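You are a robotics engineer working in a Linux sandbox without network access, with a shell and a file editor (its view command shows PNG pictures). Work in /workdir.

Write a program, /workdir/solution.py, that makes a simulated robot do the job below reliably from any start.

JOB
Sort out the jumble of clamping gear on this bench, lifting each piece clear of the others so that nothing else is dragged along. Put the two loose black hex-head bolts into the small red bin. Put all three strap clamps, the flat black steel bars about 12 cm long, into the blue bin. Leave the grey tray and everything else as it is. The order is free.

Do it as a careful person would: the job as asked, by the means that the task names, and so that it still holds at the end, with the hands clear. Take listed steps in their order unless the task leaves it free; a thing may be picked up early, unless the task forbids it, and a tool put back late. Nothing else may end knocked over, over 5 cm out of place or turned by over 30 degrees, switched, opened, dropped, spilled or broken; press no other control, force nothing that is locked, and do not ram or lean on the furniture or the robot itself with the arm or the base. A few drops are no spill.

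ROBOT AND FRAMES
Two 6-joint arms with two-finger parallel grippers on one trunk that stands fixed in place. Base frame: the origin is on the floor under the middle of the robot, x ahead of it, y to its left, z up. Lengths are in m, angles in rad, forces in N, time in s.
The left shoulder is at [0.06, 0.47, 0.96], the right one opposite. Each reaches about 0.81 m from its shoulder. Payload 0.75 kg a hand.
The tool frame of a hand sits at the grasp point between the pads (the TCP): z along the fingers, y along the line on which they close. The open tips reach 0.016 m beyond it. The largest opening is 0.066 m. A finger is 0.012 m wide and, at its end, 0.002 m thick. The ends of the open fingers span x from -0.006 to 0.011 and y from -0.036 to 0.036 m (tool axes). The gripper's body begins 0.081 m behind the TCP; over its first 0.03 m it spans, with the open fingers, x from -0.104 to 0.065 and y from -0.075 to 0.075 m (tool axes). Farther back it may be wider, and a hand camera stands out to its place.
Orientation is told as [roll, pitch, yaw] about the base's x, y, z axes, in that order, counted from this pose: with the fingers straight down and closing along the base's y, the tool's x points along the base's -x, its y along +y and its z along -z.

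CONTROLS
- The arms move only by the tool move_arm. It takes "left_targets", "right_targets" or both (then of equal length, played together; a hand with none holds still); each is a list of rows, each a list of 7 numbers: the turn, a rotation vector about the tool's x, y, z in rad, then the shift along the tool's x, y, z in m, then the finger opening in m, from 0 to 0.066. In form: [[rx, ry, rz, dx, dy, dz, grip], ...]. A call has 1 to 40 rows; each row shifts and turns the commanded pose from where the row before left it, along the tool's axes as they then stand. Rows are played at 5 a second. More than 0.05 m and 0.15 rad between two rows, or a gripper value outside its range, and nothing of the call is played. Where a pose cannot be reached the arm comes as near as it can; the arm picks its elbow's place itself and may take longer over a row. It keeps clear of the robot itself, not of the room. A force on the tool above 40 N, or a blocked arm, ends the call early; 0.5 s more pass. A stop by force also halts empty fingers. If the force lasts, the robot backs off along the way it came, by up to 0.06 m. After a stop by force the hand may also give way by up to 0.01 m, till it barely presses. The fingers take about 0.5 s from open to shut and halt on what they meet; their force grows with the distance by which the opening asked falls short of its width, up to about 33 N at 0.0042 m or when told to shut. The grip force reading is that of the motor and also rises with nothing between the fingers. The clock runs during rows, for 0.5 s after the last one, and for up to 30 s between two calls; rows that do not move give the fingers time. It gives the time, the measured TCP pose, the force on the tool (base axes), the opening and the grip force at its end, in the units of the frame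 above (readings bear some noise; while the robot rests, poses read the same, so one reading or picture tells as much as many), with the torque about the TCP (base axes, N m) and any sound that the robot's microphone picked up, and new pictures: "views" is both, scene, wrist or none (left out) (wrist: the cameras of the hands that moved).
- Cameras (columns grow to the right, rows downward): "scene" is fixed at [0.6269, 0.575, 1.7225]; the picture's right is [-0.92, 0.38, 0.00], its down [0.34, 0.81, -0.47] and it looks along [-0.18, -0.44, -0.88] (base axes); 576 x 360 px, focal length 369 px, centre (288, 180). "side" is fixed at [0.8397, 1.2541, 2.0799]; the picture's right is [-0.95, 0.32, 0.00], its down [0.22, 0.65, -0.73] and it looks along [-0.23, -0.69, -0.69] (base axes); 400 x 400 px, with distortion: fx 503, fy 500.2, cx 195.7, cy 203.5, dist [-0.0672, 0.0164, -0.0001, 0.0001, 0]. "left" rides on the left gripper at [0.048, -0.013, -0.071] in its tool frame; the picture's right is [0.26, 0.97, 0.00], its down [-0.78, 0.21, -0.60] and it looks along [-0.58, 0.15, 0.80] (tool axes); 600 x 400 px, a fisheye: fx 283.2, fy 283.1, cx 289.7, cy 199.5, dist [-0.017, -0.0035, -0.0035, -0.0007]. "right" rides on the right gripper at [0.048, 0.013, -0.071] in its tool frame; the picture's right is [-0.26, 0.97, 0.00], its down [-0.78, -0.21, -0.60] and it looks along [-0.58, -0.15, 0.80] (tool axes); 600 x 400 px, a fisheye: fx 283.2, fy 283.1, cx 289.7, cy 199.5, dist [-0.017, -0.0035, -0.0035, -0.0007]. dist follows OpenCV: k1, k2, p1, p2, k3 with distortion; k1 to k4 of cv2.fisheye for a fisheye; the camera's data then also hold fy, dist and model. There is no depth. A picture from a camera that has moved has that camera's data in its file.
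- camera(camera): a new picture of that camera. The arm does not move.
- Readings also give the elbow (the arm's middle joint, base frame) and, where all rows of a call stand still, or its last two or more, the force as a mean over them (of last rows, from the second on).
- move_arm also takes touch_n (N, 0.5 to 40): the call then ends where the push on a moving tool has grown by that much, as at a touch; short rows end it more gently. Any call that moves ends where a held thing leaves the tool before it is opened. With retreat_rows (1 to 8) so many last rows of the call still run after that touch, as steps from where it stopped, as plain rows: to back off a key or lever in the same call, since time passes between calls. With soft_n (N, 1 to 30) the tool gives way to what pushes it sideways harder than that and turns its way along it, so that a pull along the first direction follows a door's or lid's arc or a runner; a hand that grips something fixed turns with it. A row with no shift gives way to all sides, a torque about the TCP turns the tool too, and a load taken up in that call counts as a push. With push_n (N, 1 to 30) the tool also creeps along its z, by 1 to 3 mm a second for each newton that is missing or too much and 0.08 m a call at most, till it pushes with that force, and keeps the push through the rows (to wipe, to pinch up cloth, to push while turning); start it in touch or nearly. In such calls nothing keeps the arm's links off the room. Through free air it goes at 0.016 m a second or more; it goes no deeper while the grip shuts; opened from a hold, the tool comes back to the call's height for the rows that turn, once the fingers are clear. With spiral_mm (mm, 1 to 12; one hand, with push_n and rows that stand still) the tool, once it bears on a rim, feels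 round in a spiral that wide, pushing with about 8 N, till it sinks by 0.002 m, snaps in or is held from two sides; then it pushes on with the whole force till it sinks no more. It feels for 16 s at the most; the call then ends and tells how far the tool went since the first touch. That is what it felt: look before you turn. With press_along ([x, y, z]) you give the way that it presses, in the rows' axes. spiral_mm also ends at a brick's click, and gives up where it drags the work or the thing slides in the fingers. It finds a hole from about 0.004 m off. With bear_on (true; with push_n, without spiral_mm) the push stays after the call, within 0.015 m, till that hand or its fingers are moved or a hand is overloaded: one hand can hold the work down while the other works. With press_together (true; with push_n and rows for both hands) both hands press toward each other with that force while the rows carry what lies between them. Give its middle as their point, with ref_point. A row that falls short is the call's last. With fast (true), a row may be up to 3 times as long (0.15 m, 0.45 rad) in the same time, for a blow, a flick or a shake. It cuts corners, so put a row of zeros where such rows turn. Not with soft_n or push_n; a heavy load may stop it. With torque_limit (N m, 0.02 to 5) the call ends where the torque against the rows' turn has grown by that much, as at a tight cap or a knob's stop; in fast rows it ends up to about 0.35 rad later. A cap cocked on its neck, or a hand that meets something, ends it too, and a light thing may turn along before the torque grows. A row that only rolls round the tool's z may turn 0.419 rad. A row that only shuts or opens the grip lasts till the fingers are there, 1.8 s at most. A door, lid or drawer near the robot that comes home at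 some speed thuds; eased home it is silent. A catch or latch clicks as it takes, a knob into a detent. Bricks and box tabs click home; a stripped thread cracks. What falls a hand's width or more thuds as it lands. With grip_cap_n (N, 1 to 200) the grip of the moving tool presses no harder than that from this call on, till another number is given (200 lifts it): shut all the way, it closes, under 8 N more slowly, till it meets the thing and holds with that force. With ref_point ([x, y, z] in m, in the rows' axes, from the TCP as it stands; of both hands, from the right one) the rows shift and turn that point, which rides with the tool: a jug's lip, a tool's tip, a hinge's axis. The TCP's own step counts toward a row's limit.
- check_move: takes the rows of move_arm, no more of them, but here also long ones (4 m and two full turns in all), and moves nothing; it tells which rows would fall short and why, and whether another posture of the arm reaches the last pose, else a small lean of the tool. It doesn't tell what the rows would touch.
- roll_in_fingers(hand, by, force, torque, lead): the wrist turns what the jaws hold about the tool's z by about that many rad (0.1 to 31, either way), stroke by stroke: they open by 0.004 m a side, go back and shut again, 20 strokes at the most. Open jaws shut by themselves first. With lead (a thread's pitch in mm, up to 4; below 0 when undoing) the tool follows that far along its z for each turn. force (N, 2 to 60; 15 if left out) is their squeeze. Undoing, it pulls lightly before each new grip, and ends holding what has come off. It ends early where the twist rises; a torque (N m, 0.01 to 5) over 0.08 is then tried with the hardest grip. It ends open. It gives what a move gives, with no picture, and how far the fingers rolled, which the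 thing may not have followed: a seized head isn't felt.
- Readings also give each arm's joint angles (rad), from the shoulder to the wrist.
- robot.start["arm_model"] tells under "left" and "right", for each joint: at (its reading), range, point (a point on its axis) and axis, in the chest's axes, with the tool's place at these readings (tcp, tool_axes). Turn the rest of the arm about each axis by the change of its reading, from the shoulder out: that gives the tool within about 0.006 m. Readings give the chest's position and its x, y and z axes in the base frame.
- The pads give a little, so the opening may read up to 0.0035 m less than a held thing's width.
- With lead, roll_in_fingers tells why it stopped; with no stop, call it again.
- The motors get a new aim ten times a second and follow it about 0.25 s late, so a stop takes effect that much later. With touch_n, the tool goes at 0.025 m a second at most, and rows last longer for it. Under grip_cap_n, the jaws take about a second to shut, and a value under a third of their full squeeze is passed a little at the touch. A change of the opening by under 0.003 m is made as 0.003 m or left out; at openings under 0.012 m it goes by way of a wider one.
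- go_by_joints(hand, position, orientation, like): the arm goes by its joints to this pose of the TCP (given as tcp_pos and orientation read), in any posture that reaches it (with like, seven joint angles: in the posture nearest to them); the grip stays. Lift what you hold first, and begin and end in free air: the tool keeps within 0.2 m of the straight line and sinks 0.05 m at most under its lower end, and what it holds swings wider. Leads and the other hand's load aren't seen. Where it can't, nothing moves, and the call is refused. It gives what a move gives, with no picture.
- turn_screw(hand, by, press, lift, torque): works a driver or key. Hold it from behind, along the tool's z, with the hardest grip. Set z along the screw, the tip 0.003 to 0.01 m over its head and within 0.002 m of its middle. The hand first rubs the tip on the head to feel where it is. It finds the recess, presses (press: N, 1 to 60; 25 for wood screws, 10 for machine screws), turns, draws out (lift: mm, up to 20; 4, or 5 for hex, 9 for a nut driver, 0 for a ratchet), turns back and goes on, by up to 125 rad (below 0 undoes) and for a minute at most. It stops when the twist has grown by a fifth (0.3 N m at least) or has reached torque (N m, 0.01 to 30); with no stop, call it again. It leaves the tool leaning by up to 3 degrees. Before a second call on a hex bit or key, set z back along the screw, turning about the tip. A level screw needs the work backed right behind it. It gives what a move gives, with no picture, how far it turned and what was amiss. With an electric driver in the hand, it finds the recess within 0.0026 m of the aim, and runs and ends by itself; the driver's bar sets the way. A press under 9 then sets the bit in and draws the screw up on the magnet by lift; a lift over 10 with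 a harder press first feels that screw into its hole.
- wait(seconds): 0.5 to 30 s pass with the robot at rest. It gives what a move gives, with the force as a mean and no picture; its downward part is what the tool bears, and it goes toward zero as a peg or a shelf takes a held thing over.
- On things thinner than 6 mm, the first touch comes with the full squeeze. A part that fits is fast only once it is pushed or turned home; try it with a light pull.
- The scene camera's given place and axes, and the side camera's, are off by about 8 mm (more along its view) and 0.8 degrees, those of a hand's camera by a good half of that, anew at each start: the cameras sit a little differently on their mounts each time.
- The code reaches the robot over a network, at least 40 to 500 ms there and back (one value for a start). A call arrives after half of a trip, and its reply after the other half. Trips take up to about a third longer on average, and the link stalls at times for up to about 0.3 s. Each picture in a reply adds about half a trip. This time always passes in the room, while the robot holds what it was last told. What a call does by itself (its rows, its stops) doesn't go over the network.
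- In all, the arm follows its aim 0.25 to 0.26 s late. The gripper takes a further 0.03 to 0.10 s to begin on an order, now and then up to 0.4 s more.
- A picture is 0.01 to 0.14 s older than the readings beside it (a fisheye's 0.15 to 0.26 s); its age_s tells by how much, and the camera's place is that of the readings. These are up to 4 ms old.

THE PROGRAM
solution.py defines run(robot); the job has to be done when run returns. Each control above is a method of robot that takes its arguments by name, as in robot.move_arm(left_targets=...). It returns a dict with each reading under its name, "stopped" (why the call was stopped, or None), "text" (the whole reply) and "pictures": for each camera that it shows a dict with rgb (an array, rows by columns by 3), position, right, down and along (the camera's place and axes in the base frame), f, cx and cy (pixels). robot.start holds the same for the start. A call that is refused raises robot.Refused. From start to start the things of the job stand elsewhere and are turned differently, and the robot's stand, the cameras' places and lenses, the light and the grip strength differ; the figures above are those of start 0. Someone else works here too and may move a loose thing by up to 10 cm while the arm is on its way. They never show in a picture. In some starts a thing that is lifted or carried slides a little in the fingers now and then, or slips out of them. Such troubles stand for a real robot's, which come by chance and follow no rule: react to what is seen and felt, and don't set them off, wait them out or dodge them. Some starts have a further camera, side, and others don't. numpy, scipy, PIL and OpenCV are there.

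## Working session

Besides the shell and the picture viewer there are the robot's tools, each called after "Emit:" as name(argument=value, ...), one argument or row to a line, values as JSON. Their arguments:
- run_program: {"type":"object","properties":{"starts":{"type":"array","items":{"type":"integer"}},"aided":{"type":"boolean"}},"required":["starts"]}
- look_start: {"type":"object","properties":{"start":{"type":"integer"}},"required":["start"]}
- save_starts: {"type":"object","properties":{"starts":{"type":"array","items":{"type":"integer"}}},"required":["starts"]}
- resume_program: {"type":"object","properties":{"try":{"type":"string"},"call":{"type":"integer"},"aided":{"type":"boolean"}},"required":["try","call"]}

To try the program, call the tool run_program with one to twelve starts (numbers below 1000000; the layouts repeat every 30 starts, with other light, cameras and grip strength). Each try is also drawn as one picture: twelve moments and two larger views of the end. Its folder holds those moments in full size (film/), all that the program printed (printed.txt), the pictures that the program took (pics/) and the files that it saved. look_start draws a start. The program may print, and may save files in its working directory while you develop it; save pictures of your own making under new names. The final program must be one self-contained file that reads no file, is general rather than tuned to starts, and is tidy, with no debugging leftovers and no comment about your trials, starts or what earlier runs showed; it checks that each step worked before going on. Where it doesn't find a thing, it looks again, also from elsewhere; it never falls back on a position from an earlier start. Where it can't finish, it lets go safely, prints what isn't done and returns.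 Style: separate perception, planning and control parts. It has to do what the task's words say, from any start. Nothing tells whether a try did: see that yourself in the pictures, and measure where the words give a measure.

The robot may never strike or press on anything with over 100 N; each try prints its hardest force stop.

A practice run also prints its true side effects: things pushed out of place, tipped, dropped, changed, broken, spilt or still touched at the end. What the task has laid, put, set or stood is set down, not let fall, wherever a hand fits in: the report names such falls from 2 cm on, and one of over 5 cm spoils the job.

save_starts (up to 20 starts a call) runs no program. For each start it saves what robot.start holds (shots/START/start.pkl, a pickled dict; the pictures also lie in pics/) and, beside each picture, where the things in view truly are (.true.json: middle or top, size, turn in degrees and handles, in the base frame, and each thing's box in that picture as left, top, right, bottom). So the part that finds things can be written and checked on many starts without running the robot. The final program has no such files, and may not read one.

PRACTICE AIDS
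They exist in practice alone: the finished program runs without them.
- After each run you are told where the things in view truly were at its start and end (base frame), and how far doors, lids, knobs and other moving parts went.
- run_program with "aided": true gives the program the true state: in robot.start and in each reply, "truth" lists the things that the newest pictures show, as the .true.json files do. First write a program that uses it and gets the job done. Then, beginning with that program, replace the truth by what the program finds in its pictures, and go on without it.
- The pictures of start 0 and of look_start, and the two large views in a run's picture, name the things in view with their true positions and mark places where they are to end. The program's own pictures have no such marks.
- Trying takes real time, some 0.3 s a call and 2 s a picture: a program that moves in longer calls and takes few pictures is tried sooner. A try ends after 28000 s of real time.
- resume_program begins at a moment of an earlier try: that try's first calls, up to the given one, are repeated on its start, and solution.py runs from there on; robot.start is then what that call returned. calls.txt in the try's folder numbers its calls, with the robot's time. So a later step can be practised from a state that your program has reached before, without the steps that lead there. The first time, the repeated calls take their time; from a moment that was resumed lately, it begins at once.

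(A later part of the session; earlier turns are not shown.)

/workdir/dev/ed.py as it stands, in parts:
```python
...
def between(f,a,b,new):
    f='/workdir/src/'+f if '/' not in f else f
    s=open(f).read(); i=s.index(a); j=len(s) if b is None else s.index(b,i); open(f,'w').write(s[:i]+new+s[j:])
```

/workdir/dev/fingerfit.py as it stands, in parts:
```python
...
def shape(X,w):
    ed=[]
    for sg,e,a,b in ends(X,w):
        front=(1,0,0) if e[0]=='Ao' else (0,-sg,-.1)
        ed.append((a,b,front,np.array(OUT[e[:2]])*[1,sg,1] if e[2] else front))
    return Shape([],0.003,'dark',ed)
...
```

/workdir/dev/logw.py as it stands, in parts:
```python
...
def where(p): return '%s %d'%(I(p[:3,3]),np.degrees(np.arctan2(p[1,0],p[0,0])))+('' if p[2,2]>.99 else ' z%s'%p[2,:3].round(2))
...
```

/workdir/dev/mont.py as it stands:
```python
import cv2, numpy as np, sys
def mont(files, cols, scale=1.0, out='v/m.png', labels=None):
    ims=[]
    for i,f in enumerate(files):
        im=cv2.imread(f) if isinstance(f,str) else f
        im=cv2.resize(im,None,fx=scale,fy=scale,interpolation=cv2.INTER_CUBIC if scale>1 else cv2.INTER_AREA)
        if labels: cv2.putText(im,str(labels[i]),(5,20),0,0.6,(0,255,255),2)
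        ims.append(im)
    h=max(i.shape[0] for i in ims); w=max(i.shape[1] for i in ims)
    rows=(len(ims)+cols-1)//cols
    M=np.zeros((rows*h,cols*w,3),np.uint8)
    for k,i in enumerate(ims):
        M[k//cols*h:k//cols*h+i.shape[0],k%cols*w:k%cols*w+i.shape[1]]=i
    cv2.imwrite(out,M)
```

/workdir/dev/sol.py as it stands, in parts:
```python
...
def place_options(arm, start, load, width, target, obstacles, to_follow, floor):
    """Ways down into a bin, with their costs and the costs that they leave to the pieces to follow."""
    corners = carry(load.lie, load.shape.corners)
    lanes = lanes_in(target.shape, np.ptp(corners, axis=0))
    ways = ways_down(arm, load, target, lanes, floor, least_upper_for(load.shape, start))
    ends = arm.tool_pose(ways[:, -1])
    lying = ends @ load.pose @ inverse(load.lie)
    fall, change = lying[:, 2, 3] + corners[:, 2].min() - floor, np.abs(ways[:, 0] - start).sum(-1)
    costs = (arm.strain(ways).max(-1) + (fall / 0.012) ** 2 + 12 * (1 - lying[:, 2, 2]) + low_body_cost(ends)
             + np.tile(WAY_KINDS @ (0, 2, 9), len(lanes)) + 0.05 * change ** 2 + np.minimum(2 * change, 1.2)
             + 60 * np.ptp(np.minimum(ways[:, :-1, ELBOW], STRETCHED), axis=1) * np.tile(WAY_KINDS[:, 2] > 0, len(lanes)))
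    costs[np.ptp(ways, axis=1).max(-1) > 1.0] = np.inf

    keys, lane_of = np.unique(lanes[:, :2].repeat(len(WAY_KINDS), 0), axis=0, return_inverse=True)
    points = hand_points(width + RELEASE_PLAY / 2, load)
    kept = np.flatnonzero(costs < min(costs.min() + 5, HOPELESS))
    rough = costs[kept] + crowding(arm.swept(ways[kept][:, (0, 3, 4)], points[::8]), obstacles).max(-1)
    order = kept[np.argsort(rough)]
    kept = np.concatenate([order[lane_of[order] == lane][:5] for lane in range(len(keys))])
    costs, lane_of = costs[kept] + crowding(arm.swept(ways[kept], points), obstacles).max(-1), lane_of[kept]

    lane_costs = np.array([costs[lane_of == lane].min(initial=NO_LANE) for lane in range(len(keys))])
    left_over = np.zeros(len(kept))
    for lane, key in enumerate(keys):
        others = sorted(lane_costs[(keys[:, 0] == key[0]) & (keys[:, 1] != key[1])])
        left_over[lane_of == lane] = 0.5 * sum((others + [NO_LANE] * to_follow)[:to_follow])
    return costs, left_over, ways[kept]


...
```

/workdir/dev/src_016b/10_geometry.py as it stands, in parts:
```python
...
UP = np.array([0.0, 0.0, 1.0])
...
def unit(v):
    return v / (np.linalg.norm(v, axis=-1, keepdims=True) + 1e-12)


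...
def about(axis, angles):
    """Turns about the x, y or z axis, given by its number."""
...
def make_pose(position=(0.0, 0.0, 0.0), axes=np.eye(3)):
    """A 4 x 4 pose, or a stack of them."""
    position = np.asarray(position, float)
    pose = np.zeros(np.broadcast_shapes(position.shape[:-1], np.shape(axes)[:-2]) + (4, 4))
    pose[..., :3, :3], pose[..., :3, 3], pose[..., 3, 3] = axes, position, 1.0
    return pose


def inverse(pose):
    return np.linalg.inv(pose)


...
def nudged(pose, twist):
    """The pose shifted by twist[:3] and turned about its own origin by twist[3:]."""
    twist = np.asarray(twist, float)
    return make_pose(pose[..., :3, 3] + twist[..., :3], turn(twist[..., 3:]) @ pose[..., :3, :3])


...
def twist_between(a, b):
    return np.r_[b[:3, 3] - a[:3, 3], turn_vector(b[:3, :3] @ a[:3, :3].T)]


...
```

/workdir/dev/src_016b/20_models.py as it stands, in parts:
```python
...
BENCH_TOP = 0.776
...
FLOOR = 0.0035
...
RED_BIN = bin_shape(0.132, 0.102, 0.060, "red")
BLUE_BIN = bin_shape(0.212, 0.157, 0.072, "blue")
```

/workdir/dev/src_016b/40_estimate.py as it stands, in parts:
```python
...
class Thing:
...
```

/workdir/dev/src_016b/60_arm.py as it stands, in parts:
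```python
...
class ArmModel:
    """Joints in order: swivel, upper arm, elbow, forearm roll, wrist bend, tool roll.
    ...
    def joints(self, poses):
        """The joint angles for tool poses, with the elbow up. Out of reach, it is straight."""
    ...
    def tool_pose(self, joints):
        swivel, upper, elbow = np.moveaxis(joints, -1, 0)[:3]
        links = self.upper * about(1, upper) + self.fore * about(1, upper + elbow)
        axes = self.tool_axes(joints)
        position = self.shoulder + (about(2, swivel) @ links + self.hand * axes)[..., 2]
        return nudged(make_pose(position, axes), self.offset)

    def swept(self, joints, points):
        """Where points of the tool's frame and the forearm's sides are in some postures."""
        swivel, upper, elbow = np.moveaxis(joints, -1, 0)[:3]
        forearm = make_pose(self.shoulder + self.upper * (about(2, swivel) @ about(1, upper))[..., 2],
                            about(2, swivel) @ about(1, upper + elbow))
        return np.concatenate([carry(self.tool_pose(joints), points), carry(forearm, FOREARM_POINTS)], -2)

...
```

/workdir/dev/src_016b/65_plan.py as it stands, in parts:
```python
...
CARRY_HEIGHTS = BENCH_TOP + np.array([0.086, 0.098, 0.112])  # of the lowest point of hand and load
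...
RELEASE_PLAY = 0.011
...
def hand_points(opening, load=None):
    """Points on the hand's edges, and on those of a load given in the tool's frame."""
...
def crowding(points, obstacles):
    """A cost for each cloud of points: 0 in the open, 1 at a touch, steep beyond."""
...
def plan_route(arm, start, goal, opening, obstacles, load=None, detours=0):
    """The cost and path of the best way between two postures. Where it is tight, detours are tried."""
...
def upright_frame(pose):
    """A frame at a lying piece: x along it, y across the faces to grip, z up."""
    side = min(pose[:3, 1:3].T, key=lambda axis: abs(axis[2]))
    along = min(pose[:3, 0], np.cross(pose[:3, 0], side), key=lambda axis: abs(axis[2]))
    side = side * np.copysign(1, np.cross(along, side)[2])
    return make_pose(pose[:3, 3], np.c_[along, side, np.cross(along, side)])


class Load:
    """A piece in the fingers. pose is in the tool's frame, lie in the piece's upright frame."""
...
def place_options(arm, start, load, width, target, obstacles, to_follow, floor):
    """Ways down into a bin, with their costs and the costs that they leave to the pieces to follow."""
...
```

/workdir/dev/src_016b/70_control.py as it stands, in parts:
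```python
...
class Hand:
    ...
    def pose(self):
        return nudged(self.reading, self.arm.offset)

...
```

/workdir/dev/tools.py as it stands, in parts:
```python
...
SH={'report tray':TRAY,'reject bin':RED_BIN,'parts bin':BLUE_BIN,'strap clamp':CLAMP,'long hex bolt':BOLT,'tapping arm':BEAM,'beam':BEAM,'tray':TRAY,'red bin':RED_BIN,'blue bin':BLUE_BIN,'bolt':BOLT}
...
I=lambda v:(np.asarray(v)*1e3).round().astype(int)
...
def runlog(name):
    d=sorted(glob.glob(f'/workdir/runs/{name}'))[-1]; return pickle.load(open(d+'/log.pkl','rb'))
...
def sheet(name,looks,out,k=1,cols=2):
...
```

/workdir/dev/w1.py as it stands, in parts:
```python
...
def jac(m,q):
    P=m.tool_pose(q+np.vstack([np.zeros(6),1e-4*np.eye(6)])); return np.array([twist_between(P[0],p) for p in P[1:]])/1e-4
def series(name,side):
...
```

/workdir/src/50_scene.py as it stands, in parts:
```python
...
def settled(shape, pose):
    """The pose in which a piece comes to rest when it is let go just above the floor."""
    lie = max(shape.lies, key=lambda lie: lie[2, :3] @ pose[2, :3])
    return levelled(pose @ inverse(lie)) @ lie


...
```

```bash
cd /workdir/dev && export OMP_NUM_THREADS=1 && cat > w3.py <<'E'
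from w1 import *
K0=np.array([43,265,227,78,37,10.4])
m,S=series('016_start8','left')
for e in S[:22]:
    J=jac(m,e['q']); tau=K0*(e['q']-e['aim']); R=about(2,-e['q'][0]); Wp=np.linalg.solve(J,tau); Fp=np.linalg.lstsq(J[:,:3],tau)[0]
    print(e['i'],tau.round(1),'F',(R@e['W'][:3]).round(),'M',(R@e['W'][3:]).round(1),'full',(R@Wp[:3]).round(),(R@Wp[3:]).round(1),'pos',(R@Fp).round())
E
python3 w3.py; head -40 c2.py
```

```text
2 [-0.1 -2.2 -3.9 -0.2  0.5 -0. ] F [ 6. -0.  7.] M [-0.1  0.4  0.1] full [17. -0.  9.] [-0.3  4.5  0.1] pos [ 4. -0.  4.]
4 [ 0.  -4.3  4.4 -0.  -0.2 -0. ] F [-26.   0.  -5.] M [-0.1 -0.3 -0.2] full [-52.   0.  -8.] [  0.4 -10.   -3.4] pos [-17.  -2.   6.]
6 [-0.1 -3.7  3.2 -0.2  0.   0. ] F [-18.  -1.   1.] M [ 0.   0.4 -0.1] full [-26.   0.   0.] [-0.3 -5.   1.3] pos [-13.   1.   8.]
7 [ 0.1  3.5 -6.8 -0.1  0.8 -0. ] F [18.  0.  5.] M [ 0.1  0.4 -0.1] full [105.   1.  12.] [ 0.3 19.2 -6. ] pos [23. -2. -5.]
9 [ 0.1 -1.4 -2.3 -0.2  0.1 -0. ] F [9. 0. 5.] M [ 0.1  0.4 -0.1] full [17.  0.  4.] [-0.1  3.2 -1.1] pos [ 3. -0.  2.]
11 [ 0.  -3.  -1.4 -0.4  0.3  0. ] F [ 5. -0.  5.] M [ 0.   0.4 -0.2] full [-1.  1.  5.] [-0.4  0.5 -0.4] pos [-3.  0.  5.]
12 [ 0.1 -3.2 -0.9 -0.7  0.2  0. ] F [3. 0. 6.] M [ 0.   0.2 -0.1] full [-8.  1.  5.] [-0.8 -0.9 -0.2] pos [-5.  0.  6.]
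13 [ 0.  11.7 -2.9  0.3  0.7 -0. ] F [-28.   1. -10.] M [-0.1 -0.1  0. ] full [143.   0.  -1.] [ 0.2 25.  -7.7] pos [ 27.  -2. -18.]
15 [0. 0. 0. 0. 0. 0.] F [ 3. -1.  0.] M [ 0.2  0.6 -0.2] full [0. 0. 0.] [0. 0. 0.] pos [0. 0. 0.]
17 [ 0.2  9.1  7.  -2.2 -0.6  0.3] F [ 27.  -0. -10.] M [ 0.2 -0.3  0.2] full [-57.   3. -26.] [ -4.7 -12.7   2.1] pos [  5.  -1. -14.]
19 [ 0.1 10.6 -1.3 -2.3  0.1  0.1] F [-10.  -0.  -9.] M [ 0.1 -0.2  0.1] full [139.   3.   4.] [-2.7 21.4 -5.9] pos [ 30.  -2. -15.]
21 [ 0.   4.7 -2.5 -1.9 -0.2 -0.1] F [ 9.  1. -4.] M [ 0.  -0.3 -0.2] full [104.   2.   9.] [-2.9 16.1  6.5] pos [18.  2. -6.]
23 [ 0.1  7.   1.7 -2.3 -0.5 -0. ] F [ 5. -0. -7.] M [ 0.  -0.3 -0.2] full [38.  3. -6.] [-2.4  5.2  0.6] pos [ 13.   1. -11.]
25 [-0.1  5.1 -6.4 -3.3  0.3  0.1] F [12. -0. -0.] M [-0.2  0.5  0.2] full [155.   4.   3.] [-4.5 25.4  6.9] pos [29.  2. -9.]
26 [-0.1  3.3 -4.6 -2.8  0.1  0.1] F [10. -0. -0.] M [-0.2  0.6  0.2] full [105.   3.  -1.] [-3.7 17.   4.3] pos [21.  1. -7.]
27 [-0.1  6.  -3.2 -2.7 -0.1  0.1] F [-8. -0. -4.] M [ 0.1 -0.2 -0.2] full [102.   3.  -6.] [-3.3 15.9  4.1] pos [ 24.   2. -12.]
28 [-0.1  1.7 -2.9 -3.  -0.   0. ] F [11. -0.  1.] M [-0.2  0.6  0.2] full [66.  3.  0.] [-4.1 11.4  1.6] pos [13.  0. -4.]
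29 [-0.1  0.4 -3.5 -3.2 -0.2  0.1] F [-26.  -0.   3.] M [-0.2 -0.2 -0.2] full [66.  4.  2.] [-4.5 11.6  1.2] pos [12.  0. -2.]
30 [-0.   2.2 -2.1 -2.2  0.1  0. ] F [-10.   1.   1.] M [0.1 0.6 0.1] full [57.  3. -2.] [-2.9  9.5  1.7] pos [11.  1. -5.]
31 [-0.   2.4 -2.4 -2.  -0.2  0. ] F [-5.  1.  1.] M [-0.1  0.4  0.2] full [60.  3. -2.] [-2.7  9.6  1.8] pos [14.  1. -5.]
32 [-0.  10.5 -0.2 -1.4 -0.4 -0. ] F [-5. -1. -9.] M [ 0.1 -0.4 -0.1] full [111.   2.   0.] [-1.6 16.8  6. ] pos [ 25.   2. -15.]
33 [ 0.1 11.3 -5.8 -2.6  0.2  0.1] F [-7. -1. -9.] M [ 0.1 -0.3 -0.1] full [260.   3.  27.] [-4.7 43.1 14.3] pos [ 38.   3. -15.]
from tools import *
I=lambda v:(np.asarray(v)*1e3).round().astype(int)
C=pickle.load(open(f'/workdir/runs/{sys.argv[1]}/ctrl.pkl','rb')); side=sys.argv[2]; A=[]; n=0
for s,k,q,x in C:
    if s!=side: continue
    if k=='aim': A.append(q)
    elif A:
        if str(n) in sys.argv[3:]:
            for j in (1,2,4): print(n,j,I(last[j]),':',*I(np.array(A)[:,j]),'->',I(q[j]))
        A=[]; n+=1
    if k=='read': last=q
```

```bash
cd /workdir/dev && export OMP_NUM_THREADS=1 && cat > w2.py <<'E'
from w1 import *
from scipy.optimize import least_squares
K0=np.array([43,265,227,78,37,10.4])
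for name in ['016_start17','016_start35','015_start18']:
  for side in ('left','right'):
    m,S=series(name,side); S=[e for e in S if e['seg']==0 and not .018<e['w']<.022]
    if len(S)<8: continue
    J=np.array([jac(m,e['q']) for e in S]); h=m.hand; m.hand=0; Jw=np.array([jac(m,e['q']) for e in S]); m.hand=h
    W=np.array([e['W'] for e in S]); A=np.array([e['A'] for e in S]); q=np.array([e['q'] for e in S])
    def pred(x,mode):
        aim=m.joints(nudged(np.eye(4),x[:6])@A); tau=(K0*np.exp(x[6:12])*(q-aim))[:,:3]
        Jv=(J if mode=='tcp' else Jw)[:,:3,:3]; return np.linalg.solve(Jv.transpose(0,2,1)@Jv+x[12]**2*np.eye(3),Jv.transpose(0,2,1)@tau[...,None])[...,0]
    for mode in ('tcp','wrist'):
        r=least_squares(lambda x:np.r_[(pred(x,mode)-W[:,:3]).ravel(),x[6:12],x[:6]*100],np.r_[np.zeros(12),.01],loss='soft_l1')
        print(name,side,len(S),mode,'rms %.2f'%np.sqrt(np.mean(r.fun**2)),I(twist_between(A[3],nudged(np.eye(4),r.x[:6])@A[3])),(K0*np.exp(r.x[6:12])).round()[:3],r.x[12:].round(3))
E
python3 w2.py; python3 - <<'E'
from tools import *
L,C=runlog('016_start8')
for i in (15,47,49,62): print(C[i][2]['text'][:700].replace('\n',' | '),'\n')
E
```

```text
016_start17 left 29 tcp rms 5.01 [ 2  2 -3 -8 13  6] [ 34. 212. 940.] [0.288]
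016_start17 left 29 wrist rms 4.78 [ 1  2 -2 -5 13  5] [ 27. 171. 490.] [0.151]
016_start17 right 33 tcp rms 3.16 [  5   1  -3   6 -20   0] [ 41. 237. 601.] [0.309]
016_start17 right 33 wrist rms 2.41 [ 0  0 -1  3  3 -4] [ 33. 175. 305.] [0.11]
016_start35 left 44 tcp rms 3.58 [ 3  0 -1  2 -7 -1] [ 44. 199. 396.] [0.25]
016_start35 left 44 wrist rms 2.96 [ 1  0  0  3 -2 -4] [ 64. 157. 173.] [0.088]
016_start35 right 33 tcp rms 2.86 [ 10  -2  -9 -10 -30   4] [ 94. 326. 858.] [0.488]
016_start35 right 33 wrist rms 2.74 [  4  -2  -7  -9 -12   6] [ 87. 257. 595.] [0.333]
015_start18 left 23 tcp rms 4.36 [-1  1 -6  5  9  1] [ 47. 203. 644.] [0.339]
015_start18 left 23 wrist rms 4.23 [-2  2 -7  6 21  1] [ 41. 180. 204.] [0.128]
015_start18 right 35 tcp rms 4.32 [ 1  2 -3  6 -2 -1] [161. 321. 521.] [0.439]
015_start18 right 35 wrist rms 3.99 [ 0  1 -3  4  4 -2] [ 65. 224. 480.] [0.309]
t: 88.0 | left_tcp_pos: [0.5982, -0.0144, 0.9043] | left_orientation: [0.421, -0.69, -1.619] | left_contact_force: [1.8, -2.9, 0.3] | left_moment: [0.51, 0.33, -0.16] | left_gripper_width: 0.0198 | left_grasp_force: 33.0 | left_joint angles: [0.667, 1.044, 0.0, 0.574, 0.339, 0.794, -0.948] | left_elbow: [0.2871, 0.291, 1.0591] | right_tcp_pos: [0.4597, -0.4102, 0.9278] | right_orientation: [0.007, 0.018, 0.0] | right_contact_force: [-2.3, -1.3, -1.3] | right_moment: [0.0, -0.12, 0.0] | right_gripper_width: 0.0661 | right_grasp_force: 0.0 | right_joint angles: [0.143, 0.237, 0.0, 1.71, 0.009, 1.211, 0.14] | right_elbow: [0.187, -0.4521, 1.238] | left joints allow a turn about the tool's z of: [2.094, -4.014] | chest position: [ 

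t: 149.0 | left_tcp_pos: [0.7147, 0.1946, 0.9042] | left_orientation: [-0.054, -0.672, -0.387] | left_contact_force: [8.8, -2.7, -0.5] | left_moment: [-0.2, -0.26, 0.02] | left_gripper_width: 0.0198 | left_grasp_force: 32.8 | left_joint angles: [0.382, 1.016, 0.0, 0.578, 0.075, 0.88, -0.054] | left_elbow: [0.326, 0.3629, 1.0669] | right_tcp_pos: [0.4596, -0.4098, 0.9275] | right_orientation: [0.007, 0.019, 0.002] | right_contact_force: [0.3, -0.9, -0.3] | right_moment: [-0.01, 0.02, -0.04] | right_gripper_width: 0.0661 | right_grasp_force: 0.2 | right_joint angles: [0.145, 0.237, 0.0, 1.71, 0.009, 1.213, 0.14] | right_elbow: [0.1868, -0.4512, 1.2381] | left joints allow a turn about the tool's z of: [2.967, -2.967] | chest pos 

t: 152.4 | left_tcp_pos: [0.7096, 0.197, 0.8715] | left_orientation: [-0.029, -0.625, -0.424] | left_contact_force: [23.6, -9.3, -7.0] | left_moment: [-0.19, -0.33, 0.03] | left_gripper_width: 0.0198 | left_grasp_force: 33.3 | left_joint angles: [0.382, 1.044, 0.0, 0.616, 0.072, 0.86, -0.082] | left_elbow: [0.328, 0.3621, 1.0601] | right_tcp_pos: [0.4596, -0.4098, 0.9274] | right_orientation: [0.007, 0.019, 0.002] | right_contact_force: [-0.6, -0.5, 0.5] | right_moment: [-0.03, -0.03, -0.02] | right_gripper_width: 0.0661 | right_grasp_force: 0.0 | right_joint angles: [0.145, 0.237, 0.0, 1.71, 0.009, 1.213, 0.14] | right_elbow: [0.1868, -0.4512, 1.2381] | left joints allow a turn about the tool's z of: [2.967, -3.142] | chest p 

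t: 169.4 | left_tcp_pos: [0.7255, 0.1643, 0.961] | left_orientation: [0.297, -0.831, -0.813] | left_contact_force: [-2.6, 1.5, -0.3] | left_moment: [0.0, -0.25, -0.08] | left_gripper_width: 0.0657 | left_grasp_force: 0.1 | left_joint angles: [0.433, 0.958, 0.0, 0.592, -0.012, 0.723, -0.244] | left_elbow: [0.3138, 0.353, 1.084] | right_tcp_pos: [0.4595, -0.4098, 0.9274] | right_orientation: [0.007, 0.019, 0.002] | right_contact_force: [-0.6, -0.1, -0.1] | right_moment: [0.02, 0.0, 0.01] | right_gripper_width: 0.0661 | right_grasp_force: 0.1 | right_joint angles: [0.145, 0.237, 0.0, 1.71, 0.009, 1.213, 0.14] | right_elbow: [0.1868, -0.4512, 1.2381] | left joints allow a turn about the tool's z of: [2.793, -3.316] | chest positio 
```

```bash
cd /workdir && grep -v '^    [lr] c' runs/016_start35/out.txt | cut -c1-150 | sed -n '20,92p'
```

```text
  look 3 c9 [332  81 849] [-11  -2  -4  27 -41 -80] tray:0.94 s0:0.66 s1:0.61 s2:0.86 b3:0.84 b4:0.91 1.3s
LOSE s1
DELIVER blue bin
  look 4 c13 [331  77 859] [ -9  -1  -4  31 -48 -77] tray:0.79 s2:0.86 b4:0.85 1.6s
      carry 13.7 to [572 280 804] 113
  look 5 c15 [421 316 944] [ -9   1  -2  40 -31 -63] tray:0.80 2.2s
      carry 13.3 to [572 280 804] 113
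  look 6 c17 [523 281 892] [-11  -1  -5  53 -25 -66] tray:0.73 1.9s
      carry 11.3 to [570 281 797] 114
PLACE s1 [572 278 796] 114
  look 7 c27 [528 282 903] [-12  -1  -6  54 -25 -65] tray:0.76 blue:0.90 s1:0.68 1.9s
TAKE s2 [268  74 796] 89 cost 0.2 [44 21  0] lean [ 0.43 -0.  ]
  look 8 c29 [271  83 879] [ -9  -1  -4  31 -51 -77] tray:0.85 s0:0.71 s2:0.68 b3:0.85 b4:0.85 1.9s
  look 9 c31 [267  83 846] [-10  -1  -4  26 -50 -81] tray:0.83 s2:0.67 1.3s
LOSE s2
DELIVER blue bin
  look 10 c35 [271  73 855] [-10  -1  -4  27 -53 -80] tray:0.85 2.2s
      carry 12.6 to [530 277 804] 113
  look 11 c37 [434 248 910] [-10   2  -3  39 -33 -65] tray:0.87 s1:0.80 1.7s
      carry 12.2 to [613 283 809] 113 z[-0.17 -0.19  0.97]
  look 12 c39 [525 282 892] [-11  -1  -4  50 -26 -69] tray:0.74 blue:0.87 s1:0.60 2.0s
      carry 10.5 to [529 277 797] 114
PLACE s2 [539 276 796] 115
      cand 1 
  look 13 c46 [525 286 896] [ -9  -1  -5  51 -25 -73] tray:0.72 blue:0.89 s1:0.52 s2:0.61 1.9s
TAKE s0 [316 151 796] 0 cost 4.3 [32  7 17] lean [0.61 0.  ]
  look 14 c49 [315 143 890] [ -4  -6   3  31 -30 -83] tray:0.82 red :0.70 s0:0.83 1.7s
  look 15 c51 [308 149 843] [ -5  -6   3  30 -32 -90] tray:0.86 s0:0.72 b3:0.90 1.5s
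LOSE s0
PLACE s0 [318 130 796] -1
TAKE s0 [318 130 796] -1 cost 0.4 [41 21  0] lean [0.43 0.  ]
  look 16 c63 [311 129 876] [ -4  -4   2  37 -41 -87] tray:0.86 red :0.62 s0:0.81 b3:0.90 2.0s
  look 17 c65 [310 127 848] [ -5  -5   2  38 -43 -89] tray:0.86 s0:0.89 b3:0.90 1.3s
LOSE s0
DELIVER blue bin
  look 18 c69 [307 126 858] [ -4  -4   2  38 -44 -85] tray:0.85 b3:0.90 1.7s
      carry 10.2 to [609 287 809] -66 z[0.18 0.19 0.97]
  look 19 c72 [401 305 913] [ -7  -3   2  38 -31 -78]  1.6s
      carry 22.7 to [548 311 838] -14
      cand 1 
LOSE s1
  look 20 c75 [549 313 895] [ -5  -1   0  57 -22 -77] blue:0.81 s2:0.58 2.0s
      carry 17.6 to [584 314 805] -14
PLACE s0 [595 313 796] -14
      cand 1 
LOSE s0
  look 21 c82 [548 313 908] [ -5  -1  -1  59 -21 -75] blue:0.85 s2:0.55 2.1s
FACE [590 277 776]
  look 22 c84 [519 403 944] [ -6   1  -2  71 -12 -75] blue:0.66 1.9s
FACE [590 277 776]
  look 23 c86 [449 267 947] [ -2  -1   1  55 -26 -69] tapp:0.72 blue:0.78 s2:0.58 2.2s
      cand 3 0.56 [568 274 796] 116; 0.41 [564 273 797] 122; 0.40 [572 268 796] 114; 0.38 [567 277 797] -58
PLACE s1 [568 274 796] 116
      cand 3 
FACE [590 277 776]
  look 24 c88 [472 365 940] [ -6   0  -3  69 -12 -74] blue:0.70 1.7s
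      cand 4 0.34 [605 320 793] -23
FACE [590 277 776]
  look 25 c90 [474 417 898] [ -8  -3  -5  67 -11 -85] blue:0.69 1.7s
      cand 5 
FACE [594 313 776]
  look 26 c92 [537 433 953] [ -7  -2  -5  65 -18 -64] blue:0.75 2.4s
FACE [594 313 776]
  look 27 c94 [498 340 910] [ -4  -3  -2  60 -18 -73] blue:0.78 s1:0.83 s2:0.61 1.8s
      cand 5 0.42 [617 429 796] 90; 0.41 [617 426 796] -89; 0.31 [486 416 789] -91 z[-0. -1. -0.]; 0.31 [478 409 796] 84
FACE [594 313 776]
  look 28 c96 [484 411 938] [ -6  -1  -4  69 -11 -71] blue:0.71 1.9s
      cand 5 0.51 [616 429 797] 91
FACE [594 313 776]
  look 29 c98 [422 263 909] [ -2  -5   3  48 -19 -80] tapp:0.70 blue:0.80 2.1s
      cand 5 0.44 [617 429 795] 87
TAKE b4 [271 -26 790] -121 cost 2.2 [27 14  0] lean [ 0.24 -0.2 ]
  look 30 c101 [265 -31 879] [ -6   1   0  10  20 -45] tray:0.89 red :0.77 b3:0.70 b4:0.83 2.0s
```

```bash
cd /workdir/dev && export OMP_NUM_THREADS=1 && cat > rp.py <<'E'
"""replay plan_carry from a logged look: rp.py run look [to_follow]"""
from tools import *
def state(name,i):
    L,C=runlog(name); e=L[i]; arm=ArmModel(C[0][2],e['side']); q=arm.joints(e['reading']); arm.offset=twist_between(e['reading'],e['pose'])
    obs=[Thing(n,SH[n],p) for n,p in e['things']]; load=None
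    if e['load']:
        sh=SH[e['load'][0]]; j=i
        while L[j-1]['load']: j-=1
        p=L[j]['pose']@L[j]['load'][1]; p=settled(sh,p); load=Load(Thing('x',sh),e['load'][1],inverse(upright_frame(p))@p)
    return arm,q,obs,load,e
if __name__=='__main__':
    arm,q,obs,load,e=state(sys.argv[1],int(sys.argv[2])); B=next(t for t in obs if t.shape is (BLUE_BIN if load.shape.heavy else RED_BIN))
    print(q.round(2),I(load.pose[:3,3]),I(obs[0].pose[:3,3]),I(B.pose[:3,3]))
    c,l,w=place_options(arm,q,load,e['width'],B,obs,int(sys.argv[3]),BENCH_TOP+FLOOR); pts=hand_points(e['width']+RELEASE_PLAY/2,load)
    for i in np.argsort(c+l)[:6]:
        p=arm.tool_pose(w[i,-1])@load.pose
        print('%.1f+%.1f'%(c[i],l[i]),I(p[:3,3]),p[:2,0].round(1),w[i,0].round(2),[round(float(crowding(arm.swept(w[i],pts),[t]).max()),1) for t in obs],'route %.1f'%plan_route(arm,q,w[i,0],e['width'],obs,load)[0])
E
python3 rp.py 016_start35 18 0; python3 rp.py 016_start35 19 0; python3 -c "
from tools import *
sheet('016_start35',[19,20,21,27],'a.png')"
```

```text
[-1.1   0.62  1.54  0.4   1.08  1.81] [ 0  0 14] [389 -88 776] [587 277 776]
7.7+0.0 [609 287 809] [ 0.4 -0.9] [-0.23  0.62  1.43 -0.48  0.87 -2.07] [2.7, 0.0, 0.5, 0.0, 0.3, 0.0, 0.0, 0.0] route 2.4
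18.5+0.0 [528 279 809] [ 0.4 -0.9] [-0.22  0.62  1.44 -0.5   0.87 -2.05] [1.5, 0.0, 6.0, 0.0, 0.0, 7.7, 0.0, 0.0] route 2.2
18.8+0.0 [528 279 809] [ 0.4 -0.9] [-0.22  0.62  1.44 -0.5   0.87 -2.05] [1.5, 0.0, 6.0, 0.0, 0.0, 7.7, 0.0, 0.0] route 2.2
19.0+0.0 [528 279 809] [ 0.4 -0.9] [-0.22  0.62  1.44 -0.51  0.87 -2.06] [1.4, 0.0, 6.0, 0.0, 0.0, 7.7, 0.0, 0.0] route 2.1
19.3+0.0 [528 279 809] [ 0.4 -0.9] [-0.22  0.62  1.44 -0.51  0.87 -2.06] [1.4, 0.0, 6.0, 0.0, 0.0, 7.7, 0.0, 0.0] route 2.1
20.6+0.0 [526 280 803] [ 0.4 -0.9] [-0.22  0.62  1.43 -0.49  0.87 -2.05] [1.5, 0.0, 5.1, 0.0, 0.0, 12.0, 0.0, 0.0] route 2.3
[-0.32  0.64  1.33 -0.22  1.59 -1.46] [-3  0 13] [388 -88 776] [588 277 776]
16.8+0.0 [528 279 809] [ 0.4 -0.9] [-0.25  0.64  1.38 -0.4   0.9  -2.13] [2.9, 0.0, 6.1, 0.0, 0.0, 7.7, 0.0, 0.0] route 3.4
17.1+0.0 [528 279 809] [ 0.4 -0.9] [-0.25  0.64  1.38 -0.4   0.9  -2.13] [2.9, 0.0, 6.1, 0.0, 0.0, 7.7, 0.0, 0.0] route 3.4
17.2+0.0 [528 279 809] [ 0.4 -0.9] [-0.25  0.64  1.38 -0.41  0.9  -2.14] [2.8, 0.0, 6.1, 0.0, 0.0, 7.7, 0.0, 0.0] route 3.2
17.5+0.0 [528 279 809] [ 0.4 -0.9] [-0.25  0.64  1.38 -0.41  0.9  -2.14] [2.8, 0.0, 6.1, 0.0, 0.0, 7.7, 0.0, 0.0] route 3.2
17.9+0.0 [527 280 803] [ 0.4 -0.9] [-0.25  0.64  1.38 -0.39  0.9  -2.13] [3.0, 0.0, 4.5, 0.0, 0.0, 11.7, 0.0, 0.0] route 3.5
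20.3+0.0 [618 317 805] [ 1.  -0.2] [-0.27  0.66  1.38  0.09  0.42  2.96] [15.7, 0.0, 6.7, 0.0, 6.6, 0.0, 0.0, 0.0] route 16.6
```

View /workdir/v/a.png

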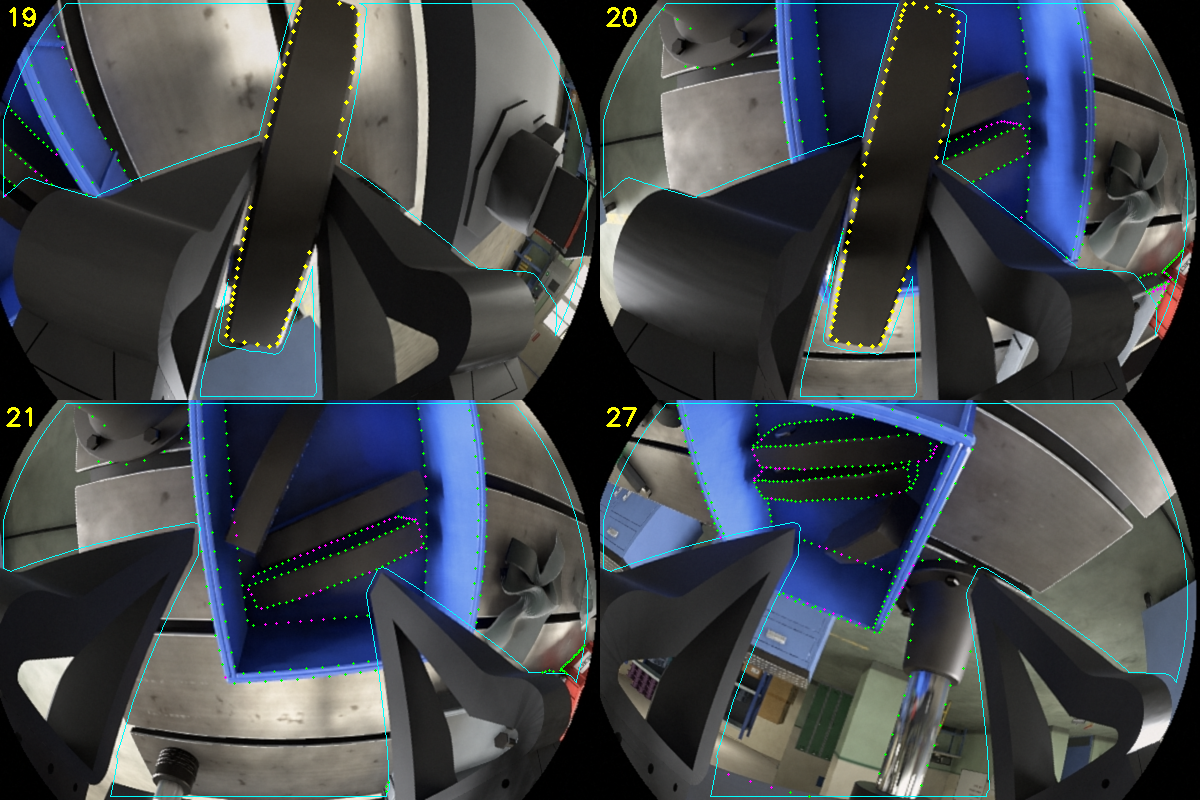

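```bash
cd /workdir/dev && export OMP_NUM_THREADS=1 && sed -n '1,/^def find_in_fingers/p' ../src/35_search.py; sed -i 's/costs < min(costs.min() + 5, HOPELESS)/costs < HOPELESS/' sol.py; python3 rp.py 016_start35 19 0 | head -4
```

```text
# --------------------------------------------------------------------------------------
# Perception: searching pictures for a shape
# --------------------------------------------------------------------------------------

WORK_AREA = make_pose((0.53, 0.0, BENCH_TOP))
WORK_HALF = (0.33, 0.55)


def tint_map(view, tint, pixels_per_metre):
    """For each pixel, from 0 to 1, how well its colour suits a shape."""
    tints = view.tints
    vivid = np.maximum(tints["blue"], tints["red"])
    if tint == "steel":
        window = np.ones((int(0.07 * pixels_per_metre) | 1,) * 2, np.uint8)
        return cv2.morphologyEx(tints[tint], cv2.MORPH_TOPHAT, window) * np.clip(6 - 10 * vivid, 0, 2.5)
    if tint == "light":
        return 0.6 + (tints[tint] - np.median(tints[tint][view.lens_area])) / 0.4 - 5 * (vivid - 0.15).clip(0)
    if tint == "grey":
        window = (int(0.25 * pixels_per_metre) | 1,) * 2
        coolness = np.where(vivid < 0.25, tints["cool"], np.median(tints["cool"]))
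        measure = 0.3 + (coolness - cv2.blur(coolness, window)) / 0.06
    else:
        measure = (tints[tint] - 0.3) / 0.28
    return np.clip(measure, 0, 1)


def resting_poses(shape, spots):
    """Every way in which a shape can rest at the spots, in turns that move its ends by a step."""
    yaws = np.arange(*shape.yaw_range, shape.step / shape.radius)
    places = make_pose(spots[:, None] * (1, 1, 0) + BENCH_TOP * UP, about(2, yaws))
    poses = (places[:, :, None] @ shape.lies).reshape(-1, 4, 4)
    ends = carry(poses, shape.ends)
    return poses[(np.abs(ends[..., :2] - WORK_AREA[:2, 3]) < np.add(WORK_HALF, 0.2)).all((1, 2))]


def spots_around(pose, half, step):
    xs, ys = (np.linspace(-h, h, int(2 * h / step) + 2) for h in half)
    return carry(pose, np.dstack([*np.meshgrid(xs, ys), np.zeros((len(ys), len(xs)))]).reshape(-1, 3))


def overlaps(shape, pose, thing):
    """Whether a shape would reach into a thing. Only a piece can lie inside a container."""
    pose = inverse(thing.pose) @ pose
    if shape.rank == PIECE:
        inner = np.linspace(0, shape.corners - 0.004 * np.sign(shape.corners), 25).reshape(-1, 3)
        return thing.shape.distance(carry(pose, inner), 0.001).min() < 0
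    return (shape.rank == thing.shape.rank
            and thing.shape.envelope.distance(carry(pose, shape.points)).min() < -0.015)


class Search:
    """Finds the pose at which a shape agrees best with some views, among known things."""

    def __init__(self, views, shape, near, others):
        self.shape, self.others = shape, others
        self.views = [view.without([t for t in others if t.shape.rank <= shape.rank]) for view in views]
        self.scales = [view.focal[0] / np.linalg.norm(view.pose[:3, 3] - near) for view in views]
        self.tints = [tint_map(view, shape.tint, scale) for view, scale in zip(views, self.scales)]
        self.random = np.random.default_rng(0)
        self.order = self.random.permutation(len(shape.points))

    def colour_scores(self, poses):
        points, total, count = carry(poses, self.shape.core), 0.4, 1.0
        for view, tint in zip(self.views, self.tints):
            cells = view.cells(view.pixels(carry(inverse(view.pose), points.reshape(-1, 3))))
            shown = view.clear[cells].reshape(len(poses), -1)
            total += np.clip(tint[cells].reshape(shown.shape), 0, shown).sum(1)
            count += shown.sum(1)
        return total / count

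    def outline_scores(self, poses, tolerance, samples=130):
        """How near edges lie to the outlines, and how well the colour falls off across them."""
        shape, chosen = self.shape, self.order[:samples]
        points, sums = shape.points[chosen], np.zeros((4, 2 * len(poses)))
        for view, tint, scale in zip(self.views, self.tints, self.scales):
            eyes = np.einsum("ni,nij->nj", view.pose[:3, 3] - poses[:, :3, 3], poses[:, :3, :3])
            first, second = (eyes @ face[chosen].T > (face[chosen] * points).sum(1) for face in shape.faces)
            kept = (first != second) | (first & shape.sharp[chosen])
            kept &= np.abs(unit(eyes) @ shape.tangents[chosen].T) < END_ON
            to_camera = inverse(view.pose) @ poses
            tangents = shape.tangents[chosen] @ to_camera[:, :3, :3].swapaxes(1, 2)
            pixels, normals = view.lines(carry(to_camera, points)[kept], tangents[kept])
            gaps, shown = view.edge_gaps(pixels, normals)
            width, sides = max(tolerance * scale, 1.2), ((first * 1.0 - second) * shape.polarity[chosen])[kept]
            outward, blurred = normals * sides[:, None] * (width + 1.5), cv2.blur(tint, (int(width),) * 2)
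            fall = np.clip(blurred[view.cells(pixels - outward)] - blurred[view.cells(pixels + outward)], -0.5, 1)
            counts = np.where(shown, 1.0, 0.2)
            groups = (2 * np.arange(len(poses))[:, None] + shape.lengthwise[chosen])[kept]
            sums += [np.bincount(groups, values, 2 * len(poses)) for values in
                     (shown * np.exp(-0.5 * (gaps / width) ** 2), shown * fall, counts, counts * sides ** 2)]
        return (sums[:2] / (sums[2:] + 2)).reshape(2, -1, 2).mean(2)

    def distinct(self, poses, scores, count):
        """The best poses, leaving out those that are much like a better one."""
        order = np.argsort(-scores)[:2500]
        marks, kept = carry(poses[order], np.array([self.shape.low, self.shape.high])), []
        while len(order) and len(kept) < count:
            kept.append(order[0])
            apart = np.abs(marks - marks[0]).max((1, 2)) > 1.2 * self.shape.step
            order, marks = order[apart], marks[apart]
        return poses[kept]

    def rough_scores(self, poses, tolerance, samples):
        return np.concatenate([self.outline_scores(part, tolerance, samples).sum(0) * (0.4 + self.colour_scores(part))
                               for part in np.array_split(poses, len(poses) // 3000 + 1)])

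    def narrow_down(self, poses, count, tilting):
        """From poses that lie a step apart to a few that fit closely."""
        colours, step = self.colour_scores(poses), self.shape.step
        poses = poses[np.argsort(-colours)[:(colours > 0.5).sum() + 1]]
        if len(poses) > 8000:
            poses = poses[np.argsort(self.rough_scores(poses, 0.6 * step, 45))[-5000:]]
        angle = 0.8 / self.shape.radius
        scatter = np.array([1, 1, 1, angle, angle, angle] if tilting else [1, 1, 0, 0, 0, angle])
        for share, parents in ((0.6, 10 * count), (0.35, 4 * count), (0.2, 2 * count), (0.13, count), (0.1, count)):
            best = self.distinct(poses, self.rough_scores(poses, share * step, int(110 / share)), parents)
            twists = self.random.normal(size=(len(best), 35, 6)) * scatter * 0.7 * share * step
            poses = np.concatenate([best, nudged(best[:, None], twists).reshape(-1, 4, 4)])
        return best

    def judge(self, pose):
        """How well the views bear a pose out, and the largest share of the shape that one shows."""
        outlines = [Outline(view, self.shape, pose, self.others).match(1.5) for view in self.views]
        edges, contrast = self.outline_scores(pose[None], 0.001 + self.shape.play)[:, 0]
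        score = 0.5 * support(outlines, 0.3) + 0.25 * edges + 0.25 * contrast
        score *= min(0.4 + self.colour_scores(pose[None])[0], 1)
        return score, max(outline.share_in_view for outline in outlines)

    def candidates(self, spots, tilting=False):
        """Scores and poses at which the shape may rest near the spots, best first."""
        shape, found = self.shape, []
        spread = (spread_of if tilting else level_spread)(0.004, 0.06)
        reaches = (4, 2.5, 1.5) if all(view.fisheye for view in self.views) else (2.5, 2, 1.5)
        for pose in self.narrow_down(resting_poses(shape, spots), 8, tilting):
            pose = fit_pose(self.views, shape, pose, spread, self.others, reaches)
            score, share = self.judge(pose)
            if share > 0.35 and not any(overlaps(shape, pose, other) for other in self.others):
                found.append((score, pose))
        return sorted(found, key=lambda candidate: -candidate[0])


def find_in_fingers(view, shape, pose, down):
[-0.32  0.64  1.33 -0.22  1.59 -1.46] [-3  0 13] [388 -88 776] [588 277 776]
16.8+0.0 [528 279 809] [ 0.4 -0.9] [-0.25  0.64  1.38 -0.4   0.9  -2.13] [2.9, 0.0, 6.1, 0.0, 0.0, 7.7, 0.0, 0.0] route 3.4
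17.1+0.0 [528 279 809] [ 0.4 -0.9] [-0.25  0.64  1.38 -0.4   0.9  -2.13] [2.9, 0.0, 6.1, 0.0, 0.0, 7.7, 0.0, 0.0] route 3.4
17.2+0.0 [528 279 809] [ 0.4 -0.9] [-0.25  0.64  1.38 -0.41  0.9  -2.14] [2.8, 0.0, 6.1, 0.0, 0.0, 7.7, 0.0, 0.0] route 3.2
```

```bash
cd /workdir/dev && export OMP_NUM_THREADS=1 && python3 - <<'E'
from rp import *
for k in (18,19):
  arm,q,obs,load,e=state('016_start35',k); B=obs[2]
  print([(t.name,I(t.pose[:3,3])) for t in obs[4:6]],load.pose[:3,0].round(2))
  c,l,w=place_options(arm,q,load,e['width'],B,obs,0,BENCH_TOP+FLOOR); pts=hand_points(e['width']+RELEASE_PLAY/2,load); n=0
  for i in np.argsort(c+l):
        p=arm.tool_pose(w[i,-1])@load.pose
        if p[0,3]>.6 and abs(p[1,0])>.7 and n<4: n+=1; print('%.1f'%c[i],I(p[:3,3]),p[:2,0].round(1),w[i,0].round(2),[crowding(arm.swept(w[i],pts),[t]).round() for t in (obs[0],obs[2],obs[4])])
E
```

```text
[('strap clamp', array([572, 277, 796])), ('strap clamp', array([536, 276, 797]))] [0.91 0.   0.42]
7.7 [609 287 809] [ 0.4 -0.9] [-0.23  0.62  1.43 -0.48  0.87 -2.07] [array([2., 1., 0., 3., 0.]), array([0., 0., 0., 0., 0.]), array([0., 0., 0., 0., 0.])]
43.0 [610 287 807] [ 0.2 -1. ] [-0.2   0.62  1.44 -0.56  0.87 -1.81] [array([ 2.,  1.,  1., 38.,  1.]), array([0., 0., 0., 0., 1.]), array([0., 0., 0., 0., 0.])]
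71.7 [610 287 805] [ 0.1 -1. ] [-0.19  0.62  1.45 -0.62  0.87 -1.56] [array([ 3.,  1.,  2., 68.,  2.]), array([0., 0., 0., 0., 0.]), array([0., 0., 0., 0., 1.])]
72.1 [610 287 805] [ 0.1 -1. ] [-0.19  0.62  1.45 -0.63  0.87 -1.57] [array([ 3.,  1.,  1., 68.,  2.]), array([0., 0., 0., 0., 0.]), array([0., 0., 0., 0., 1.])]
[('strap clamp', array([572, 277, 796])), ('strap clamp', array([536, 276, 797]))] [0.93 0.   0.36]
42.2 [610 287 809] [ 0.4 -0.9] [-0.26  0.64  1.38 -0.38  0.9  -2.15] [array([ 3.,  1.,  1., 39.,  1.]), array([0., 0., 0., 0., 0.]), array([0., 0., 0., 0., 0.])]
68.0 [610 287 807] [ 0.2 -1. ] [-0.24  0.64  1.38 -0.44  0.9  -1.91] [array([18.,  2.,  2., 65.,  2.]), array([0., 0., 0., 0., 0.]), array([0., 0., 0., 0., 0.])]
68.4 [610 287 807] [ 0.2 -1. ] [-0.24  0.64  1.38 -0.44  0.9  -1.93] [array([17.,  2.,  1., 65.,  2.]), array([0., 0., 0., 0., 0.]), array([0., 0., 0., 0., 0.])]
96.0 [610 287 805] [ 0.1 -1. ] [-0.17  0.73  1.3  -0.72  0.65 -1.36] [array([93., 14., 15., 45.,  9.]), array([0., 0., 0., 0., 0.]), array([0., 0., 0., 0., 1.])]
```

```bash
cd /workdir && export OMP_NUM_THREADS=1 && diff -r src dev/src_016b && PYTHONPATH=dev python3 - <<'E'
from ed import *
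f='src/65_plan.py'
between(f,'''    shares, progress = np.array''','''    for _ in range(3):
        misses''','''    shares, progress = np.array([(1, 0.85, 0.45, 0, 0), (0, 0.55, 0.9, 1, 100)])
    levels = np.maximum(CARRY_HEIGHTS[0] - np.where(dip > 0, dip, 0.057) * progress, floor)
    leans = lean + entry_lean * (levels - floor) / (CARRY_HEIGHTS[0] - floor)
    shifts = (outward[nearest] - outward)[:, None, None] * ((dip > 0) * shares)[..., None]
    turns = unit(np.cross(outward, UP))[:, None, None] * leans[..., None]
    upright = spots @ make_pose(-middle) @ load.lie @ inverse(load.pose)
    poses = reached = nudged(upright[:, None, None], np.concatenate([shifts, turns], -1))
''')
E
sed -n '/^def ways_down/,/^def place_options/p' src/65_plan.py | tail -22; cat dev/ed.py
```

```text
    corners = carry(load.lie, load.shape.corners)
    middle = (corners.min(0) + corners.max(0)) / 2
    spots = target.pose @ make_pose(lanes[:, 2:5] * (1, 1, 0), about(2, lanes[:, 4]))
    outward = spots[:, :3, 3] - arm.shoulder
    nearest = np.where(lanes[:, :1] == lanes[:, 0], np.linalg.norm(outward, axis=1), np.inf).argmin(1)
    lean, entry_lean, dip = WAY_KINDS.T[..., None]
    shares, progress = np.array([(1, 0.85, 0.45, 0, 0), (0, 0.55, 0.9, 1, 100)])
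    levels = np.maximum(CARRY_HEIGHTS[0] - np.where(dip > 0, dip, 0.057) * progress, floor)
    leans = lean + entry_lean * (levels - floor) / (CARRY_HEIGHTS[0] - floor)
    shifts = (outward[nearest] - outward)[:, None, None] * ((dip > 0) * shares)[..., None]
    turns = unit(np.cross(outward, UP))[:, None, None] * leans[..., None]
    upright = spots @ make_pose(-middle) @ load.lie @ inverse(load.pose)
    poses = reached = nudged(upright[:, None, None], np.concatenate([shifts, turns], -1))
    for _ in range(3):
        misses = levels - lowest(reached, carry(load.pose, load.shape.corners))
        poses = shifted(poses, np.multiply.outer(misses, UP))
        ways = arm.with_upper_arm(arm.joints(poses), least_upper)
        reached = arm.tool_pose(ways)
    return ways.reshape(-1, len(shares), 6)


def place_options(arm, start, load, width, target, obstacles, to_follow, floor):
def sub(f,a,b):
    f='/workdir/src/'+f if '/' not in f else f
    s=open(f).read(); assert s.count(a)==1,(f,a,s.count(a)); open(f,'w').write(s.replace(a,b))
def between(f,a,b,new):
    f='/workdir/src/'+f if '/' not in f else f
    s=open(f).read(); i=s.index(a); j=len(s) if b is None else s.index(b,i); open(f,'w').write(s[:i]+new+s[j:])
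```

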